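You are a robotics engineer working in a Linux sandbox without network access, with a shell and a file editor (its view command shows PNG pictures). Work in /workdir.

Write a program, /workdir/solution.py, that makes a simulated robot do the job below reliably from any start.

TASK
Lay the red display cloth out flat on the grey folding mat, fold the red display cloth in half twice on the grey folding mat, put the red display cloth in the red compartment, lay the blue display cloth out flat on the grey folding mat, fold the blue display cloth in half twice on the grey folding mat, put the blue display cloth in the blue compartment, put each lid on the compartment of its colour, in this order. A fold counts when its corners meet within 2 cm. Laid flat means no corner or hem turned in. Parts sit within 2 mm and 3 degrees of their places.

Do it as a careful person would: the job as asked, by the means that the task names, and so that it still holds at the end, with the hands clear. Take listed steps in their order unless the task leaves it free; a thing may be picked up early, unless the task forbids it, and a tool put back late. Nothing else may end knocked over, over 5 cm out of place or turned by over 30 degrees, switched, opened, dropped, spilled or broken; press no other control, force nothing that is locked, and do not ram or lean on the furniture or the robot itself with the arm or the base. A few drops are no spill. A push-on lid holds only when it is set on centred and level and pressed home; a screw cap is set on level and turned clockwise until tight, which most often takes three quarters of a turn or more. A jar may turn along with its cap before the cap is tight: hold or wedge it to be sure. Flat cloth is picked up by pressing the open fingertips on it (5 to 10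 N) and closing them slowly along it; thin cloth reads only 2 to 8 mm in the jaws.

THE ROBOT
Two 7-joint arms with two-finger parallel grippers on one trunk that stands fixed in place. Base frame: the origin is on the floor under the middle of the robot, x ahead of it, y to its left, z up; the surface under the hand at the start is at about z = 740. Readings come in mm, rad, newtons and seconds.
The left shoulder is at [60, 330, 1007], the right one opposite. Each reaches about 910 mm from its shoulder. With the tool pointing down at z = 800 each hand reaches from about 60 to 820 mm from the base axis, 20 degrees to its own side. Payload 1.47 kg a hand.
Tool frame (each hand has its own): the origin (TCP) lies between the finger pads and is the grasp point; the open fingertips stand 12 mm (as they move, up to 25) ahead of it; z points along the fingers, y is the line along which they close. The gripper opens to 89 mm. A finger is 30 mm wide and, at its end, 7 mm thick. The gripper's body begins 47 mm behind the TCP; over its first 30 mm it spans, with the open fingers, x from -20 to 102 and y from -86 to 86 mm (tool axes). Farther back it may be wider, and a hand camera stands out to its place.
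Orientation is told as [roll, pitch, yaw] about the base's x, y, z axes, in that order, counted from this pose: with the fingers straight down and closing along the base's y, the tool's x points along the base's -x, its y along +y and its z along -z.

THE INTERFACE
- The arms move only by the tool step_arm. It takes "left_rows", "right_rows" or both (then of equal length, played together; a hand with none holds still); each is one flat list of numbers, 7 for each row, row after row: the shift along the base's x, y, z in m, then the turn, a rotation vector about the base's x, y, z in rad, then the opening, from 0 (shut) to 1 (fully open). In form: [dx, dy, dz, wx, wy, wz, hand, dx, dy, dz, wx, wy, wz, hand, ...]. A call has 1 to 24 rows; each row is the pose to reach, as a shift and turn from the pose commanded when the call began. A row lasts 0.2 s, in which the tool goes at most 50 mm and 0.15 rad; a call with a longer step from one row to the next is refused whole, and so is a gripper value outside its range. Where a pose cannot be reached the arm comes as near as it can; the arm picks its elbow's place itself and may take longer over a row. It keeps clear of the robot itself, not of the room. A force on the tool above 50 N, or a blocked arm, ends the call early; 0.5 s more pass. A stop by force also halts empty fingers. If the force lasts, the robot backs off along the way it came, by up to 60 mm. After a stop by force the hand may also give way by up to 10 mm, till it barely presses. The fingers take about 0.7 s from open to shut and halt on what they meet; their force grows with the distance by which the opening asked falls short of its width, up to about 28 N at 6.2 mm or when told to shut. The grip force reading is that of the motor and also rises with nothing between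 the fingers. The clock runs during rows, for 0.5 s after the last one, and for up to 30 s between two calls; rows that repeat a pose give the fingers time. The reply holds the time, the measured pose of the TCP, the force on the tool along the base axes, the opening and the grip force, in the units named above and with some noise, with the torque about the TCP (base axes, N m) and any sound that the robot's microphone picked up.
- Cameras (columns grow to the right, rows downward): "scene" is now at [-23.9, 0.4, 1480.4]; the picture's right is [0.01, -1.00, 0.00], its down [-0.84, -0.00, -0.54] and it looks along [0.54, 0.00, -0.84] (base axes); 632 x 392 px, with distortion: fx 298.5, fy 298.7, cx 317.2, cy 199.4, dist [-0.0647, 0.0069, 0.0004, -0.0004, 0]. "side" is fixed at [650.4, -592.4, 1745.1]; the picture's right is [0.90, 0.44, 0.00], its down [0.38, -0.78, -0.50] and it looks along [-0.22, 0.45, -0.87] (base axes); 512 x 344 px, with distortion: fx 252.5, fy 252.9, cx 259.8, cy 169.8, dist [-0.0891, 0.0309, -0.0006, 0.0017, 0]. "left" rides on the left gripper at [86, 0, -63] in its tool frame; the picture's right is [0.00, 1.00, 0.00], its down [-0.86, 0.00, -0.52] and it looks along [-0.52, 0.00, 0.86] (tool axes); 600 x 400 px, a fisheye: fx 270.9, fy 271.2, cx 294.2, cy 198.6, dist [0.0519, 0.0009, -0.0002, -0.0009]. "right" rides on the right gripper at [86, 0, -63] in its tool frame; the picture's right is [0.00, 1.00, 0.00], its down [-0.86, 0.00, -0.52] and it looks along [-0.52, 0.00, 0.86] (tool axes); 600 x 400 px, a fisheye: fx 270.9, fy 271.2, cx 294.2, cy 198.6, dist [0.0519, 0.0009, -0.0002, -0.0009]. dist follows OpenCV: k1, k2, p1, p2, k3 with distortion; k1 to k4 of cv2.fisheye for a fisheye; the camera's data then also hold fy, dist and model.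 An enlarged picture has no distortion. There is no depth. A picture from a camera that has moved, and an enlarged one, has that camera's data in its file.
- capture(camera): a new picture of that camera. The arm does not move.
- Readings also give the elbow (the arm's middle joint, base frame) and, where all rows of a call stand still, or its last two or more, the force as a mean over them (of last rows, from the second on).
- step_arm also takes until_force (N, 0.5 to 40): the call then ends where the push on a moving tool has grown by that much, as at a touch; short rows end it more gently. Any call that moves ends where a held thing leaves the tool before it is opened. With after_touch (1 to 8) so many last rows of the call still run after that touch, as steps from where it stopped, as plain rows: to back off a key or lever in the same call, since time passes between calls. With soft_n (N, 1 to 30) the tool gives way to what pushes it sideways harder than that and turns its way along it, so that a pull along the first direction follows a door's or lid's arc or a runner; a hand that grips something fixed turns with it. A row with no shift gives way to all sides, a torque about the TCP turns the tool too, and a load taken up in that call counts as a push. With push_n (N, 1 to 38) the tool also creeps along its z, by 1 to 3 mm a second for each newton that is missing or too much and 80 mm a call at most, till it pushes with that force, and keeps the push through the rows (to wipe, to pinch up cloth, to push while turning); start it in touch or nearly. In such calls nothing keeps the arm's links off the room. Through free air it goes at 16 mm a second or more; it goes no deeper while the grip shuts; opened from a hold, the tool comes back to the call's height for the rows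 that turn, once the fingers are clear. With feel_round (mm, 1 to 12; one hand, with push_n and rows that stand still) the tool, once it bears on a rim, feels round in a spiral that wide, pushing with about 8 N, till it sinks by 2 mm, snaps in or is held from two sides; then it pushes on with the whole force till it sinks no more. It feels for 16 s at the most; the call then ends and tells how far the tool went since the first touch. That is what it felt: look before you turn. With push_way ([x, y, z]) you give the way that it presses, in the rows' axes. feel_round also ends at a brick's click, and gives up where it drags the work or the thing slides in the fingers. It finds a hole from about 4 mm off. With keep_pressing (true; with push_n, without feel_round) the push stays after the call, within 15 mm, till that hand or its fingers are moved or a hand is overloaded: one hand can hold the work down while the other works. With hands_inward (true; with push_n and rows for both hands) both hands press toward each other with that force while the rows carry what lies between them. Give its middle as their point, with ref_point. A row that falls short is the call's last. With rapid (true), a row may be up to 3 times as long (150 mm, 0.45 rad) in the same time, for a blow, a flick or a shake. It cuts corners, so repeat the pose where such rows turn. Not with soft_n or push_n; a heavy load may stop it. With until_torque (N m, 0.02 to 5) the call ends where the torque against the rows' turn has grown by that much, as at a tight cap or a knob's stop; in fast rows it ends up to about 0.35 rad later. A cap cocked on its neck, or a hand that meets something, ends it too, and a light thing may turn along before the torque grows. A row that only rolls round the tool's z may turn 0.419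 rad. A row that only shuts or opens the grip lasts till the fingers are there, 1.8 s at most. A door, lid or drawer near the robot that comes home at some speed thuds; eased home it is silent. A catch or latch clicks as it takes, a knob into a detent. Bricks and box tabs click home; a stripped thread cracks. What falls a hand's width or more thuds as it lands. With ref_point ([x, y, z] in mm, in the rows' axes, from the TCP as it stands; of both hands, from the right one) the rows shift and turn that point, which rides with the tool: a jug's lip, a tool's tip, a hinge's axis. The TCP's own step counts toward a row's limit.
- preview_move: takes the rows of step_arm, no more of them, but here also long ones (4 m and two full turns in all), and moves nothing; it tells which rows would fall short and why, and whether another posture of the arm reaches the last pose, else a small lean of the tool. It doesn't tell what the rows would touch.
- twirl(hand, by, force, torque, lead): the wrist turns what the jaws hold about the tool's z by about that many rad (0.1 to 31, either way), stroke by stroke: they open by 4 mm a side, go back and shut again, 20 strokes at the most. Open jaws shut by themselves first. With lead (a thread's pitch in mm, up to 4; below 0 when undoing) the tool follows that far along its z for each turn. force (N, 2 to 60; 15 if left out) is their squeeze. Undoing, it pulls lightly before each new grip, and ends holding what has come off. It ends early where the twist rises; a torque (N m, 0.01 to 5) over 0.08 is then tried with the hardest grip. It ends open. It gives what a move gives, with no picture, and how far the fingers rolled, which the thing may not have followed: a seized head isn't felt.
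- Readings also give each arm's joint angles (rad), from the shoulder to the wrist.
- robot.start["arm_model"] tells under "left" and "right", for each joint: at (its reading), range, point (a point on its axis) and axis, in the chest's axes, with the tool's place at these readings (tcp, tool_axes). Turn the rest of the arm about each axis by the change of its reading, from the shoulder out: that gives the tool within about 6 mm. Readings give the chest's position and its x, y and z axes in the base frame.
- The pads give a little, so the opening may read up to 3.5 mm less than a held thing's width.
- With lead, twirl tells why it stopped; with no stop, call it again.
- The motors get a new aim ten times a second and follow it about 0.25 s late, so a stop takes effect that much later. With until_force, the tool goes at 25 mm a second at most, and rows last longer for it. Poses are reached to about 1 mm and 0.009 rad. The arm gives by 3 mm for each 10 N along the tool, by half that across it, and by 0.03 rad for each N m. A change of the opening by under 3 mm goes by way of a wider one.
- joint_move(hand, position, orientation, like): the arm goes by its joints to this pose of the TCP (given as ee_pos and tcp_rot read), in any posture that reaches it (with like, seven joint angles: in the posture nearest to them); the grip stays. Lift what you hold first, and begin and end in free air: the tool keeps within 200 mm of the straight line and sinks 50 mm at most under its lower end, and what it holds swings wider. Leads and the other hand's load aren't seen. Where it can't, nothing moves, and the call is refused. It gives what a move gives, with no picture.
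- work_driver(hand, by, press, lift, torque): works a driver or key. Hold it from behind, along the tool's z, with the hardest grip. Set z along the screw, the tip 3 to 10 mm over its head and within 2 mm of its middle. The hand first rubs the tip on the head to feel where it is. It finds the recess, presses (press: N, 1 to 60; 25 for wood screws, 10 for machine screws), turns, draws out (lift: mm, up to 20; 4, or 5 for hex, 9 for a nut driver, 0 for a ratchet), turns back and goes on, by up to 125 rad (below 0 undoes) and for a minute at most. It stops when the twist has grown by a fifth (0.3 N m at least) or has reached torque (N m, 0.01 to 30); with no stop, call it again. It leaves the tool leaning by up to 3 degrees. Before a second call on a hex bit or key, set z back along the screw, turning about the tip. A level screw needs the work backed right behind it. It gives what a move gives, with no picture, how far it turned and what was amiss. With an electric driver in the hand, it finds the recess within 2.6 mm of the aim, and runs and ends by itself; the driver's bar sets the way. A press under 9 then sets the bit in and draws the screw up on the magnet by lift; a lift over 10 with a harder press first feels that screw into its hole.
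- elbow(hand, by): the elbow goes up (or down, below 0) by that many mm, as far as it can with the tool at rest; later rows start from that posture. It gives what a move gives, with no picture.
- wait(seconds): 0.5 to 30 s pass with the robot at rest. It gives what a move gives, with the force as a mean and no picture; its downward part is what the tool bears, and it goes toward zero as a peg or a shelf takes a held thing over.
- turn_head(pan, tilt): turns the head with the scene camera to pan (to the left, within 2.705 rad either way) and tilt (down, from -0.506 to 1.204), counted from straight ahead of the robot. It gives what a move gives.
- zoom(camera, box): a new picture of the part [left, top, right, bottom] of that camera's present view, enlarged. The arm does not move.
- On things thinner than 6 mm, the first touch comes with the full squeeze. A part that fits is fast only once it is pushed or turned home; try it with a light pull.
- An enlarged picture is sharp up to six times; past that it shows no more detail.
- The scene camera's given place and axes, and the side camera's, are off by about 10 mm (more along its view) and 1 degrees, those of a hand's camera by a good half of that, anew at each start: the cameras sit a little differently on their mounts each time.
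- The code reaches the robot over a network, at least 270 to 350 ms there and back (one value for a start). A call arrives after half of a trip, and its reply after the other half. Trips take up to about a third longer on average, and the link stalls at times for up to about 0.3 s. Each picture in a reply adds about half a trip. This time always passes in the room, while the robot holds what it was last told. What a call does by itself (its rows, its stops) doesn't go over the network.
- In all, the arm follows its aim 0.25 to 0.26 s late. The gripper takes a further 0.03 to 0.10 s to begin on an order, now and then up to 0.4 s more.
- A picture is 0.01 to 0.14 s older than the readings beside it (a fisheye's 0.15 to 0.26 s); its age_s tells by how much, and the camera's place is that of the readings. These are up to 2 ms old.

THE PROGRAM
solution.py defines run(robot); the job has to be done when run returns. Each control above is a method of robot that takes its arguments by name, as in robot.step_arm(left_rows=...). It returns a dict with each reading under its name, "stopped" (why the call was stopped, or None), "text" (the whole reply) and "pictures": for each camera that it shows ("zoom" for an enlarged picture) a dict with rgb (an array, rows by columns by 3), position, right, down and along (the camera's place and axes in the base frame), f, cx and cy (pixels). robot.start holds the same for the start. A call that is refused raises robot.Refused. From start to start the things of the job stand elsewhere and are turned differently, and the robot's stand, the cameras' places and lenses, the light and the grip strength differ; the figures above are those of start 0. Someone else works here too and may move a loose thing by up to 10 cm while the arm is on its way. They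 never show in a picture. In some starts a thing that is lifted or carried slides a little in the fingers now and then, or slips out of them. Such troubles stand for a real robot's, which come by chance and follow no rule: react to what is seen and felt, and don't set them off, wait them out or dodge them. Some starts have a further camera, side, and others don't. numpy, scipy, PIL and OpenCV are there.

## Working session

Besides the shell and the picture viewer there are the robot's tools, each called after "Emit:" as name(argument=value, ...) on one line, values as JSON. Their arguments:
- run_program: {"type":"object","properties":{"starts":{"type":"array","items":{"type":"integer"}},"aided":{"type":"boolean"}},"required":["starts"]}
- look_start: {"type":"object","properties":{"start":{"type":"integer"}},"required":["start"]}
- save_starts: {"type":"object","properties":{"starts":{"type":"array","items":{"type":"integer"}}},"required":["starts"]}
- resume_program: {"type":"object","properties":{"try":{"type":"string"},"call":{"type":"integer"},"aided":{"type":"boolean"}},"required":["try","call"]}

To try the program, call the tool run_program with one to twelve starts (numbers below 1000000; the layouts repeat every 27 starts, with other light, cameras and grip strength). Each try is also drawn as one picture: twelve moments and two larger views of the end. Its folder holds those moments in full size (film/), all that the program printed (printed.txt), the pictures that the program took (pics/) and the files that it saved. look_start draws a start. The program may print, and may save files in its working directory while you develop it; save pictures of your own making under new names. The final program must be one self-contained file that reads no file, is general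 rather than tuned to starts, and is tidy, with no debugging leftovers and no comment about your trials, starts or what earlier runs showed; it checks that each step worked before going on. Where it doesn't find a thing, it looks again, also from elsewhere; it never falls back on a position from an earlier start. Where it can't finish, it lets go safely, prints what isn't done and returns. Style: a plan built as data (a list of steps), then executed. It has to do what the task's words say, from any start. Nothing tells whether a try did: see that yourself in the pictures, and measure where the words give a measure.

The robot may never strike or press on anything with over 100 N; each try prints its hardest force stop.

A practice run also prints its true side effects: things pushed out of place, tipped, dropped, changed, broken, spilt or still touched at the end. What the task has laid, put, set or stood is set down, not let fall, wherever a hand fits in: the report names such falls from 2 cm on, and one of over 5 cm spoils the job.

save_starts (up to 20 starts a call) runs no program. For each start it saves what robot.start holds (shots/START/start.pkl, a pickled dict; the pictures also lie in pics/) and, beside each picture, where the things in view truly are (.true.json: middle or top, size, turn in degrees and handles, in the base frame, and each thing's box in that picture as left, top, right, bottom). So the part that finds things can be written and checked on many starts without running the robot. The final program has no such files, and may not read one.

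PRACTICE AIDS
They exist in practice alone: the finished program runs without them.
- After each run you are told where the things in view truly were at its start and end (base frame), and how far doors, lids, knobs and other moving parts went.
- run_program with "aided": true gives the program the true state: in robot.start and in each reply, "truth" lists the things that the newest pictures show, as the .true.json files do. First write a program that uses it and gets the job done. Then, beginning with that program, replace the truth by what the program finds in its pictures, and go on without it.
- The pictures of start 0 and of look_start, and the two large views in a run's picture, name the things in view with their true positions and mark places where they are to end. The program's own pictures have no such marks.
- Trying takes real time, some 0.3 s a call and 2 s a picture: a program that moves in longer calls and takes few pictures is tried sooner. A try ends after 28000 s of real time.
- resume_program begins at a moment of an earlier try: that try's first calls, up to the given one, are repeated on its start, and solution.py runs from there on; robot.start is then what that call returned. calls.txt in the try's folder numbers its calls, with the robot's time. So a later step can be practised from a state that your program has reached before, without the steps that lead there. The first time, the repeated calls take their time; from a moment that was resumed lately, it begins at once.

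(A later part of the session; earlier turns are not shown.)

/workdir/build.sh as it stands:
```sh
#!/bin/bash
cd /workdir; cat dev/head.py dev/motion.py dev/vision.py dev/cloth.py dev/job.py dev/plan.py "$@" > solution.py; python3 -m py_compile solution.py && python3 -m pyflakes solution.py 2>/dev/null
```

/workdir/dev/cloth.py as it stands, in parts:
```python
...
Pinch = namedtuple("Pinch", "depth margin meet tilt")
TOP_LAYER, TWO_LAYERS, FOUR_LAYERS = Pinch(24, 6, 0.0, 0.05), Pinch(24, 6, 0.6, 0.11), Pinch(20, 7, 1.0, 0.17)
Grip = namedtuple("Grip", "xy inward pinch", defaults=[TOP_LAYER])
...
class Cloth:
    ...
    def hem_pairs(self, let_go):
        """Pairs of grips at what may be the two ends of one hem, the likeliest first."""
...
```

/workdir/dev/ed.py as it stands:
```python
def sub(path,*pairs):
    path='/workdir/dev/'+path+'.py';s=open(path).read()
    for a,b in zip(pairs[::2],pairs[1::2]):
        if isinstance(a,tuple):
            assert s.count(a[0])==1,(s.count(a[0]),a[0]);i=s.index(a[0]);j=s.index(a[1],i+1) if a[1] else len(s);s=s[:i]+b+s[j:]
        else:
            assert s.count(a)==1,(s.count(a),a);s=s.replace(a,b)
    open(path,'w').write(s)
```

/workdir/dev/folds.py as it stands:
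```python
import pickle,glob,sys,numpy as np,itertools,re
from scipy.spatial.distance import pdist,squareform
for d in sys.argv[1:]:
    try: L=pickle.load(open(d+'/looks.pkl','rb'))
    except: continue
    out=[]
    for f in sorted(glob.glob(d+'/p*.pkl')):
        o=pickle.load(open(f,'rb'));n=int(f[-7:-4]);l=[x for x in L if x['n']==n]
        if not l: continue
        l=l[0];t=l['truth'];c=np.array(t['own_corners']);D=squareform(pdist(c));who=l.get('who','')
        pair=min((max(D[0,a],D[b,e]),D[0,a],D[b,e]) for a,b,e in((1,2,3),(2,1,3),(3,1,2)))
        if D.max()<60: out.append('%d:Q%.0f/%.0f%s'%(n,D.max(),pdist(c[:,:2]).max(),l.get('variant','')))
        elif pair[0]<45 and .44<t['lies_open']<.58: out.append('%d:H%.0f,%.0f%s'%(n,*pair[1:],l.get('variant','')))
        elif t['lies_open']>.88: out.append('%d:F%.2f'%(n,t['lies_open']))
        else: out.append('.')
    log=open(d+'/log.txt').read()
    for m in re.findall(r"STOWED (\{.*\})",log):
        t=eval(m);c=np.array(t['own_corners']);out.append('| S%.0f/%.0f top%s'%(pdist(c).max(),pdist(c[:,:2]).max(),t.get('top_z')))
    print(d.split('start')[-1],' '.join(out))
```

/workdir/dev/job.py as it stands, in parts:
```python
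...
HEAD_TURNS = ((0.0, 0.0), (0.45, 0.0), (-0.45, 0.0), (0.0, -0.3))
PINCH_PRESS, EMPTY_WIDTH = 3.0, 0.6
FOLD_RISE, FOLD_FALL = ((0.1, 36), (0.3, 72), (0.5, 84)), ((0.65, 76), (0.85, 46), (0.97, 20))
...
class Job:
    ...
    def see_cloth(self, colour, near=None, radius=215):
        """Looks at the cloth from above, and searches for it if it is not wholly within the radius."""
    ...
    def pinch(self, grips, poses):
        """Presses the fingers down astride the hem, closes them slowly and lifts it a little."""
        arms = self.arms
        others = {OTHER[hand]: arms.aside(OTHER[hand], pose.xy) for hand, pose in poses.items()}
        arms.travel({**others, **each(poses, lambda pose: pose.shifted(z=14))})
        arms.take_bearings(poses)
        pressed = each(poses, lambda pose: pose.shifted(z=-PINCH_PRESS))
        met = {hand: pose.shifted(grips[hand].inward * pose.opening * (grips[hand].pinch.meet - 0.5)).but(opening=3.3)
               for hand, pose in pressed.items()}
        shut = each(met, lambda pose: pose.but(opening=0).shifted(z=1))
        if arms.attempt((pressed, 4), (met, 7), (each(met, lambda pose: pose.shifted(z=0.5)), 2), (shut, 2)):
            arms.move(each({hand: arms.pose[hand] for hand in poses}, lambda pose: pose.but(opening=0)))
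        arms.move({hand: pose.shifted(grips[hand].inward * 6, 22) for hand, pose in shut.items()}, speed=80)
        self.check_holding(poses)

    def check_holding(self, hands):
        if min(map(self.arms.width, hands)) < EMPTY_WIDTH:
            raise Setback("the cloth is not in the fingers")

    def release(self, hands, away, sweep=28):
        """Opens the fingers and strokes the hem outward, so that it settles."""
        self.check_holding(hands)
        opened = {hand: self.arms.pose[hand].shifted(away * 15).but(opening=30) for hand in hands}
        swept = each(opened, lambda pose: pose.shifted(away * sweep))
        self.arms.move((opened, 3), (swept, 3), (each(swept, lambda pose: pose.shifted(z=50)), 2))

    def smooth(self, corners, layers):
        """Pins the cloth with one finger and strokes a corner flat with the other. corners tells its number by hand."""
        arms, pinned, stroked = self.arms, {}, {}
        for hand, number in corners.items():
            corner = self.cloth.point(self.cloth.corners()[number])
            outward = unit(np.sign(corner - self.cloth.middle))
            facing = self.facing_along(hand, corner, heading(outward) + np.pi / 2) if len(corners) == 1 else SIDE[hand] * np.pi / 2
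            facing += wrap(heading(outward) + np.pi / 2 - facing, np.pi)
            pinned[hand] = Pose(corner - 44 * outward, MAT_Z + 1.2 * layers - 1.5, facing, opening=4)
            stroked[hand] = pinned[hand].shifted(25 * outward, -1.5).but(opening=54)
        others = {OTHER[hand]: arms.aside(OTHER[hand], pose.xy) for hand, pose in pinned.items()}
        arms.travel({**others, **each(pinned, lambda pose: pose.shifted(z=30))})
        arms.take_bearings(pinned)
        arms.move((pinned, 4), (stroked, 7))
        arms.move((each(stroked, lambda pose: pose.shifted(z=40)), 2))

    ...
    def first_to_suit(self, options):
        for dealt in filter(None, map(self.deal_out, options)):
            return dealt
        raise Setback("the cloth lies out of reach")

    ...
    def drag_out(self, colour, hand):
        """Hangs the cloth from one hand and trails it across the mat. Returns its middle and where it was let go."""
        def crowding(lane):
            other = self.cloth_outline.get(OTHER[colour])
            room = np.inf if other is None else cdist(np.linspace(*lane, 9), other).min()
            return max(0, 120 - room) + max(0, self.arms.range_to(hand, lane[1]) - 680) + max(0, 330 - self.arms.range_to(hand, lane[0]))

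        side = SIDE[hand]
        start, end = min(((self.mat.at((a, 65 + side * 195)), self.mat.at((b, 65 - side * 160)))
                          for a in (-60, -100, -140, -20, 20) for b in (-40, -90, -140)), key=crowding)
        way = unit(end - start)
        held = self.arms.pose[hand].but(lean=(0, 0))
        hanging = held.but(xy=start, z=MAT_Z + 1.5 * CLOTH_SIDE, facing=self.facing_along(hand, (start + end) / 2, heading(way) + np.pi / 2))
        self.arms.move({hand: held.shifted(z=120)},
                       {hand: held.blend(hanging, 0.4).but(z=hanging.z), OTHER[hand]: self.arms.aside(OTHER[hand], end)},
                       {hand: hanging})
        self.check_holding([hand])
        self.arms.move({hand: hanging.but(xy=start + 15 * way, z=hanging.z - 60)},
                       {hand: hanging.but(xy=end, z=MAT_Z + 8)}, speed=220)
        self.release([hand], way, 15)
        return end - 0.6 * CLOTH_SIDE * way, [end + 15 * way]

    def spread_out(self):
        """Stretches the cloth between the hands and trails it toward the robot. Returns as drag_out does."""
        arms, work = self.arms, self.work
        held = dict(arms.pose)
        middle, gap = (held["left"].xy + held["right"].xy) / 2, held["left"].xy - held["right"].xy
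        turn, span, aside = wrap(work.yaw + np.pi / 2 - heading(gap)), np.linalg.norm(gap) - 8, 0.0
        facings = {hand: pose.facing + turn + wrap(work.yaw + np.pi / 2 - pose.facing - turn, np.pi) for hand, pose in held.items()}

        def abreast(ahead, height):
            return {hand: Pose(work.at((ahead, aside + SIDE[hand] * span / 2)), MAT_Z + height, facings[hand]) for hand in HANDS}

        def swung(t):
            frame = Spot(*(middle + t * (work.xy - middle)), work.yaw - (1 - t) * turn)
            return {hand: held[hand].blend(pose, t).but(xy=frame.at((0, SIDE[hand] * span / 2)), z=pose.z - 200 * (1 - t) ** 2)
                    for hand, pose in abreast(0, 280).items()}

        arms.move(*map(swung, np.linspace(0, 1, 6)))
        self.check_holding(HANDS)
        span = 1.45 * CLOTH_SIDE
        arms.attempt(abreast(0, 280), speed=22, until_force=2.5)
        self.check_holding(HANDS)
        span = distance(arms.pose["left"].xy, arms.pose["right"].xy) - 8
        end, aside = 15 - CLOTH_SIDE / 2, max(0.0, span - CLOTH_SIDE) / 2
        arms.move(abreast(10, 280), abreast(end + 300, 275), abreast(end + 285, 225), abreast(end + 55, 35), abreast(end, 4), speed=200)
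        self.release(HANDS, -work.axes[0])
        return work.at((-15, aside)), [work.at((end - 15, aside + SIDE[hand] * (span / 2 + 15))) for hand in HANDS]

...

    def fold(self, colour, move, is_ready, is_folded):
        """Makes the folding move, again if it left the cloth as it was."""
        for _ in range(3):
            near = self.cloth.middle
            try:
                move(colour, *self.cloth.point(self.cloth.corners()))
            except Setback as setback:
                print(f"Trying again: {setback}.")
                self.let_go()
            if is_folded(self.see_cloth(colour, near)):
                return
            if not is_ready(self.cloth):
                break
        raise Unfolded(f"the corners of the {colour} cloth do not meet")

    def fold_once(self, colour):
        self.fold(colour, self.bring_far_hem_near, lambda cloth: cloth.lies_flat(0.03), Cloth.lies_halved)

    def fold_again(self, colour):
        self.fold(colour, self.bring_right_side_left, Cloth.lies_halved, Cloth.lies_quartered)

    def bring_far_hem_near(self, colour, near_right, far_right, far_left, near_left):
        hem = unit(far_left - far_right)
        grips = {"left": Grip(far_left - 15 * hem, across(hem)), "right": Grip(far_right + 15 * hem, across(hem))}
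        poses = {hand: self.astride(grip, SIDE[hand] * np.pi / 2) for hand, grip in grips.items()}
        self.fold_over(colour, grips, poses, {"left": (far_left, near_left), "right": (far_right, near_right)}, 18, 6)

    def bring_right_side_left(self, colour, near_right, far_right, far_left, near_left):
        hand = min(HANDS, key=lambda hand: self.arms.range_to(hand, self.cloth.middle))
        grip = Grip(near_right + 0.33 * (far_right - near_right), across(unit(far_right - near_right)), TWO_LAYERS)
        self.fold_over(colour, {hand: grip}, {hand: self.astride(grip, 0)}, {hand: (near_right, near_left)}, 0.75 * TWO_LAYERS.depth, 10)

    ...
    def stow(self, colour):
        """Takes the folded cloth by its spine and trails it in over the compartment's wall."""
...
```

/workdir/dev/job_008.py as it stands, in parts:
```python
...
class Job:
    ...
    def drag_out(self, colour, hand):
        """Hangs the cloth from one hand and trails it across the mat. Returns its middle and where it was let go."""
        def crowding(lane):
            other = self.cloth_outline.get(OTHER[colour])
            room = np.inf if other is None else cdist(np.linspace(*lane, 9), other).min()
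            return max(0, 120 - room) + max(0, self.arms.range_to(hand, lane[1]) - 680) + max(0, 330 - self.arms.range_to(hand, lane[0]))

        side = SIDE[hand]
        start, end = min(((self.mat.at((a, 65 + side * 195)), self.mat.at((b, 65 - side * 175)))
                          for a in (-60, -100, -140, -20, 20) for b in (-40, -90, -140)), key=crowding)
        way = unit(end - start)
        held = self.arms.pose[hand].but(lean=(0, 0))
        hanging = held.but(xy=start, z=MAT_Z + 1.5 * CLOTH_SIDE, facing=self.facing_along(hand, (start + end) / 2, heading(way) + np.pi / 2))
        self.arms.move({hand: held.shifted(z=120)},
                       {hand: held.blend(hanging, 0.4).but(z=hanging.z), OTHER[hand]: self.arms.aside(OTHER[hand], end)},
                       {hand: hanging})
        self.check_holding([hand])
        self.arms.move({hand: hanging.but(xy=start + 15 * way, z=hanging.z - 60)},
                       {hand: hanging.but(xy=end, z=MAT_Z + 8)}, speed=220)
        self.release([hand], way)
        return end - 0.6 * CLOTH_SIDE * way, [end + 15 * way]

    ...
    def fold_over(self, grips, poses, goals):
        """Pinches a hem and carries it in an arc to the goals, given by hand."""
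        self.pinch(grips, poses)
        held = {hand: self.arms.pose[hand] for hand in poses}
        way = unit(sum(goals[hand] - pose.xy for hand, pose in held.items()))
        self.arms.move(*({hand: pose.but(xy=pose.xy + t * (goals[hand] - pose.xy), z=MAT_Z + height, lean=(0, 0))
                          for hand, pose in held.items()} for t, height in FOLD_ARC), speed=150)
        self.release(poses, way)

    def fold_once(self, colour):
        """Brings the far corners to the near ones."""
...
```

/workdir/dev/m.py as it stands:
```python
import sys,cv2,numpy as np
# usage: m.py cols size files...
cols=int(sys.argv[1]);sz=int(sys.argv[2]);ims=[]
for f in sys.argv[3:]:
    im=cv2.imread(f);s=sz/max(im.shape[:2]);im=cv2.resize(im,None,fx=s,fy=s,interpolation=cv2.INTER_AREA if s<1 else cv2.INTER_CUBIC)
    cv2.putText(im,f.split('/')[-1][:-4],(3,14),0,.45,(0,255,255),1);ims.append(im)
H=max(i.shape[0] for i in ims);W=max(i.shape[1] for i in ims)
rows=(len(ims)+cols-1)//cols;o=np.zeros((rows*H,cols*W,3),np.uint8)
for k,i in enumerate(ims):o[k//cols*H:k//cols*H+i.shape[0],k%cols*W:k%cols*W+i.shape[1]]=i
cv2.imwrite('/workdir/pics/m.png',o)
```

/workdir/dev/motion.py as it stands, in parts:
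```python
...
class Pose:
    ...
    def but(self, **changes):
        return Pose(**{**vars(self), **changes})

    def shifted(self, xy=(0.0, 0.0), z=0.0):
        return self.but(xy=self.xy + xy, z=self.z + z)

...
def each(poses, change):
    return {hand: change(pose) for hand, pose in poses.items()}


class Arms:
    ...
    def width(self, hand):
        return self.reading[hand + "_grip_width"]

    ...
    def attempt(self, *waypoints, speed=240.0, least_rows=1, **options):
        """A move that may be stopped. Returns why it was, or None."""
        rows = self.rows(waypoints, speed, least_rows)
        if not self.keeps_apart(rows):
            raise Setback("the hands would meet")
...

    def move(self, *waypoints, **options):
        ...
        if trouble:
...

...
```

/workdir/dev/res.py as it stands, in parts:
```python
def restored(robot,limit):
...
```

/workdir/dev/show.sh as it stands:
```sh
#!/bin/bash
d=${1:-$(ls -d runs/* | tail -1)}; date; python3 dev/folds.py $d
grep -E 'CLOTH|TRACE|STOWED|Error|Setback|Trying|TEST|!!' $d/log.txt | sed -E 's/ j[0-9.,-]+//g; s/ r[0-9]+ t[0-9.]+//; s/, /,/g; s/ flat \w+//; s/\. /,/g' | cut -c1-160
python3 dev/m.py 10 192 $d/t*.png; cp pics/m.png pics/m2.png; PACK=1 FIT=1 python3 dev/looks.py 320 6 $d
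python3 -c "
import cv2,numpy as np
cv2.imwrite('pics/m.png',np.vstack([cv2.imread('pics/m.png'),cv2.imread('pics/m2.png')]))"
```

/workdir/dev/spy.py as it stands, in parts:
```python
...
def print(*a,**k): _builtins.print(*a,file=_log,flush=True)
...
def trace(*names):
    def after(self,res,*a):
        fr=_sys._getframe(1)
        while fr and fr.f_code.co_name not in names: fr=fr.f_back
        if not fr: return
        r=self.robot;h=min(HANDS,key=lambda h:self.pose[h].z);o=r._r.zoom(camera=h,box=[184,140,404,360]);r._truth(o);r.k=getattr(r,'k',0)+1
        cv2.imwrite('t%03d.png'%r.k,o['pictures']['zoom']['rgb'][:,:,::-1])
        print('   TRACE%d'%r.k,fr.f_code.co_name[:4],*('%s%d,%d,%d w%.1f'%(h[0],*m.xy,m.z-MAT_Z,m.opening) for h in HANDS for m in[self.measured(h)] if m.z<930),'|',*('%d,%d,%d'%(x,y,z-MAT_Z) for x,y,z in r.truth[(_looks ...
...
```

View /workdir/pics/m.png

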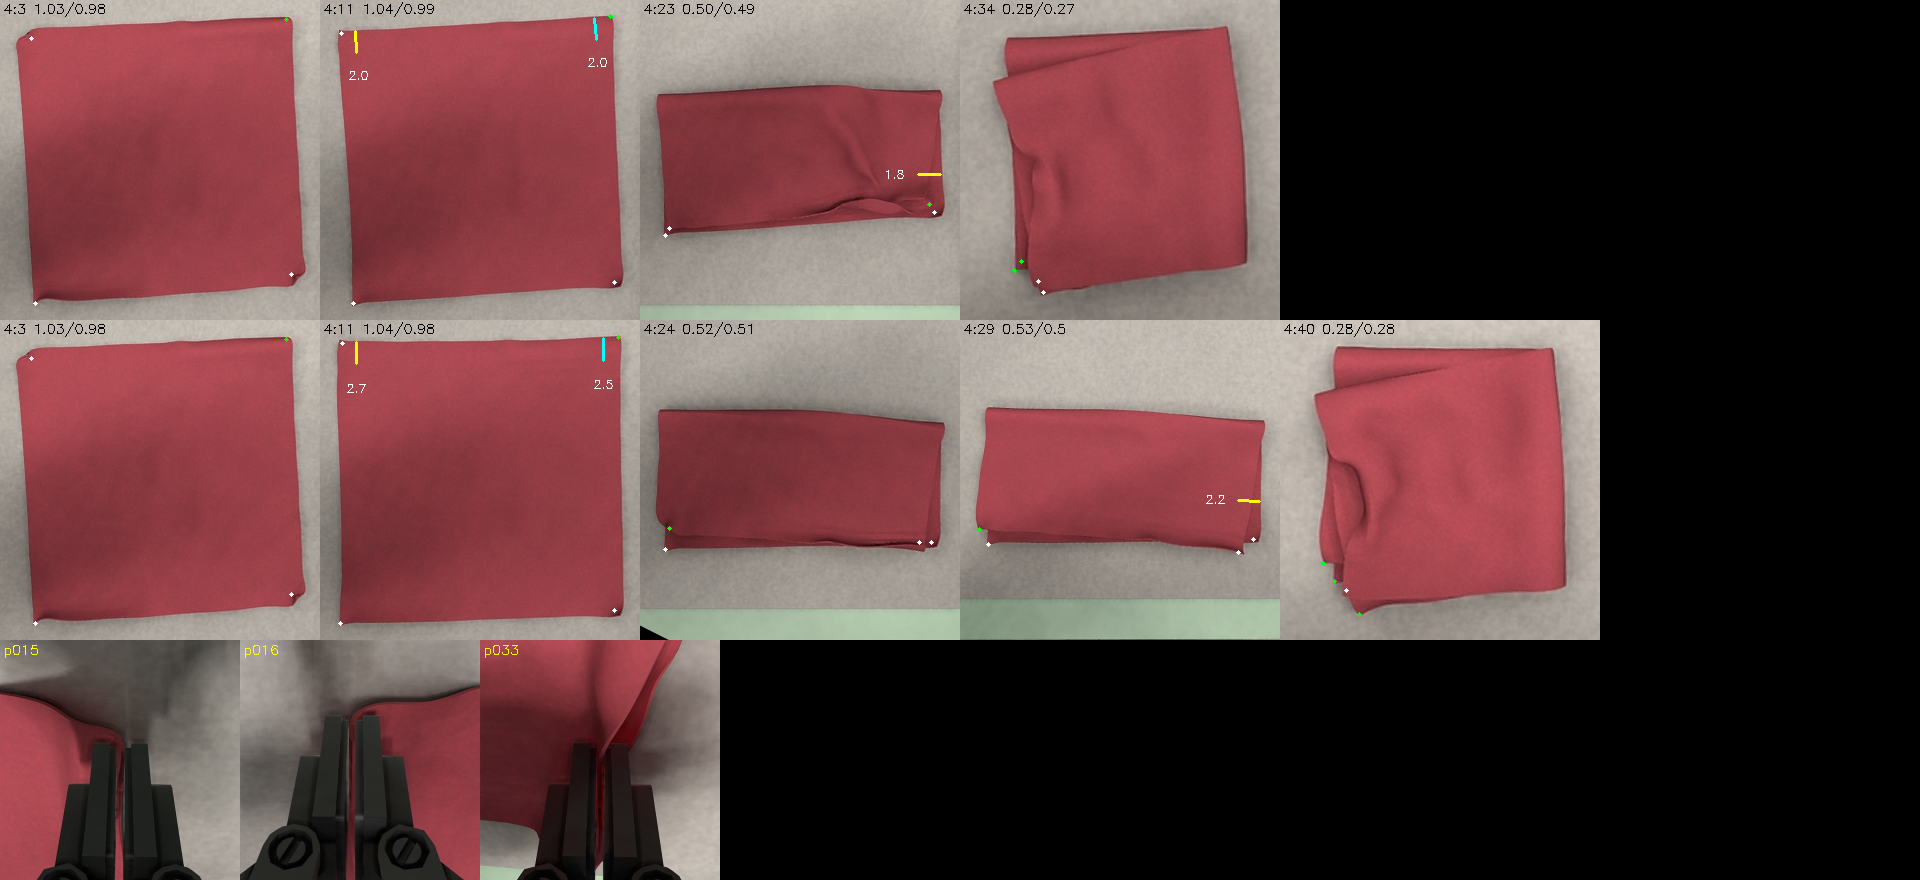

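```bash
cd /workdir/dev; python3 - <<'E'
from ed import sub
sub('spy',"r.k=getattr(r,'k',0)+1","r.k=vars(r).get('k',0)+1")
sub('job','PINCH_PRESS, EMPTY_WIDTH = 3.0, 0.6','PINCH_PRESS, EMPTY_WIDTH, PROPPED_WIDTH = 3.0, 0.6, 6.8',
('        if arms.attempt((pressed, 4), (met, 7)','        arms.move({hand: pose.shifted(grips[hand].inward * 6, 22)'),
'''        stopped = arms.attempt((pressed, 4), (met, 7), (each(met, lambda pose: pose.shifted(z=0.5)), 2), (shut, 2))
        for shift in (3, 6, -3):
            propped = {hand: pose.shifted(grips[hand].inward * shift) for hand, pose in met.items() if arms.width(hand) > PROPPED_WIDTH}
            if stopped or propped:
                shut.update(each(propped, lambda pose: pose.but(opening=0)))
                stopped = arms.attempt(({**shut, **each(propped, lambda pose: pose.but(opening=17).shifted(z=1))}, 3), (shut, 4))
''',
('    def release(self','    def smooth'),'''    def release(self, hands, away):
        """Opens the fingers a little and draws them off the hem."""
        self.check_holding(hands)
        opened = {hand: self.arms.pose[hand].shifted(3 * away).but(opening=16) for hand in hands}
        self.arms.move((opened, 3), (each(opened, lambda pose: pose.shifted(8 * away, 40)), 3))

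''',
('        self.check_holding(poses)\n        opened = {hand: arms.pose[hand].but(opening=14)','    def fold(self'),'        self.release(poses, way)\n\n',
'self.release([hand], way, 15)','self.release([hand], way)',
'abreast(end + 55, 35), abreast(end, 4)','abreast(end + 55, 40), abreast(end, 15)',
'0.33 * (far_right - near_right), across','0.38 * (far_right - near_right), across',
'{hand: (near_right, near_left)}, 0.75 * TWO_LAYERS.depth, 10)','{hand: (far_right, far_left)}, 16, 14)',
'"right": (far_right, near_right)}, 18, 6)','"right": (far_right, near_right)}, 16, 11)')
E
cd ..; cat > dev/exp6.py <<'E'
trace('fold_over','stow')
def run(robot):
    r,j=restored(robot,700);a=j.arms;see=lambda:j.see_cloth('red',j.cloth.middle)
    try:
        c=j.see_cloth('red',j.work.xy);Grip.__new__.__defaults__=(Pinch(17,6,0,.06),)
        for k in range(2):
            j.pinch(*j.first_to_suit(sorted(j.cloth.hem_pairs([]),key=lambda g:-g[0].xy[0]-g[1].xy[0])));j.spread_out();see()
        j.fold_once('red');j.fold_again('red');j.stow('red')
    except BaseException: print(_tb.format_exc())
E
./build.sh dev/spy.py dev/res.py dev/exp6.py
```

```text
(no output)
```

Emit:
resume_program(try="010_start4", call=141, aided=true)

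```text
start 4: the program ran to its end; ended at 502 s after 56 calls; force stops 0; side effects: none; picture: runs/014_start4/film.png
truly, at the start (base frame, mm): red display cloth middle [428.0, 343.0, 761.0], its own corners [[455.0, 323.0, 741.0], [434.0, 263.0, 758.0], [375.0, 241.0, 744.0], [394.0, 419.0, 742.0]], 24% lying open; grey folding mat top [490.0, 86.0, 742.0], turned -90.0 degrees; red compartment top [387.0, -197.0, 746.0], turned -90.0 degrees; blue display cloth middle [621.0, 428.0, 761.0], its own corners [[603.0, 453.0, 742.0], [625.0, 504.0, 753.0], [720.0, 486.0, 741.0], [545.0, 415.0, 741.0]], 22% lying open; blue compartment top [563.0, -197.0, 746.0], turned -90.0 degrees; red box lid middle [598.0, -419.0, 756.0], turned 156.0 degrees; blue box lid middle [378.0, -419.0, 756.0], turned -90.0 degrees; cloth box middle [475.0, -197.0, 762.0], turned -90.0 degrees
truly, at the end (base frame, mm): red display cloth middle [522.0, 82.0, 744.0], its own corners [[414.0, -64.0, 751.0], [389.0, 182.0, 752.0], [630.0, 226.0, 743.0], [658.0, -21.0, 756.0]], 99% lying open; grey folding mat top [490.0, 86.0, 742.0], turned -90.0 degrees; red compartment top [387.0, -197.0, 746.0], turned -90.0 degrees; blue display cloth middle [621.0, 428.0, 761.0], its own corners [[603.0, 453.0, 742.0], [625.0, 504.0, 753.0], [720.0, 486.0, 741.0], [545.0, 415.0, 741.0]], 22% lying open; blue compartment top [563.0, -197.0, 746.0], turned -90.0 degrees; red box lid middle [598.0, -419.0, 756.0], turned 156.0 degrees; blue box lid middle [378.0, -419.0, 756.0], turned -90.0 degrees; cloth box middle [475.0, -197.0, 762.0], turned -90.0 degrees
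```

```bash
cd /workdir; dev/show.sh
```

```text
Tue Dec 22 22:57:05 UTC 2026
4 3:F0.98 12:F0.98 23:F0.99 30:F0.99 37:F0.99 44:F0.99
   CLOTH red spread 1.03 sides [239,255,247,253.] TRUE 0.98 754.0 [[340,195,750],[588,199,754],[606,-40,743],[367,-45,753]]
#8 spread_out [2.5] | L n17 [479.8,187.7,1046.5] F[0,-1,0] w1.8 g28 | R n17 [480.3,-37.4,1047.9] F[0,2,0] w1.9 g26 !! stopped in row 3 (left hand): the force on
   CLOTH red spread 1.03 sides [252,245,254,250.] TRUE 0.98 754.0 [[598,-69,749],[603,181,743],[363,203,750],[347,-46,743]]
#19 spread_out [2.5] | L n18 [479.8,185.9,1049.2] F[0,-2,0] w1.9 g26 | R n18 [479.7,-35.6,1047.7] F[0,2,0] w1.5 g28 !! stopped in row 4 (left hand): the force o
   CLOTH red spread 1.04 sides [254,253,253,245.] TRUE 0.99 752.0 [[359,-45,751],[359,200,752],[602,224,743],[609,-27,752]]
   TRACE1 fold l596,207,12 w23.4 r606,-15,13 w23.4 | 359,-45,9 359,200,10 602,224,1 609,-27,10
   TRACE2 fold l608,208,0 w0.0 r617,-14,0 w1.9 | 378,-53,9 369,194,10 610,224,0 619,-25,15
#26 pinch<fold_over  | L n2 [607.0,208.5,781.5] F[1,0,1] w0.0 g23 | R n2 [615.5,-14.7,781.7] F[1,1,2] w1.7 g28 !! stopped in row 2 (left hand): the held thing l
   TRACE3 fold l605,208,14 w0.0 r613,-14,14 w1.7 | 377,-53,9 369,194,10 612,223,1 614,-26,26
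Trying again: a move ended early: stopped in row 2 (left hand): the held thing left the tool; the commanded pose is now the measured one.
   CLOTH red spread 1.04 sides [253,251,253,247.] TRUE 0.99 755.0 [[377,-53,751],[369,194,752],[612,223,743],[623,-26,755]]
   TRACE4 fold l605,205,12 w22.6 r620,-15,13 w23.4 | 377,-53,9 369,194,10 612,223,1 623,-26,13
   TRACE5 fold l619,207,0 w0.1 r635,-11,0 w1.9 | 397,-59,9 378,187,10 620,224,0 637,-25,14
   TRACE6 fold l612,206,20 w0.1 r628,-14,17 w1.9 | 396,-59,9 378,187,10 620,221,11 630,-27,32
Trying again: the cloth is not in the fingers.
   CLOTH red spread 1.04 sides [253,251,254,248.] TRUE 0.99 756.0 [[396,-59,751],[378,187,752],[621,224,743],[640,-23,756]]
   TRACE7 fold l617,208,14 w22.5 r637,-11,11 w23.3 | 396,-59,9 378,187,10 621,224,1 640,-23,14
   TRACE8 fold l628,207,0 w0.3 r652,-10,0 w2.2 | 414,-64,9 389,182,10 629,224,0 654,-23,14
   TRACE9 fold l621,207,20 w0.0 r646,-11,20 w2.2 | 414,-64,9 389,182,10 629,221,9 648,-24,35
Trying again: the cloth is not in the fingers.
   CLOTH red spread 1.05 sides [253,251,252,249.] TRUE 0.99 756.0 [[414,-64,751],[389,182,752],[630,226,743],[658,-21,756]]
```

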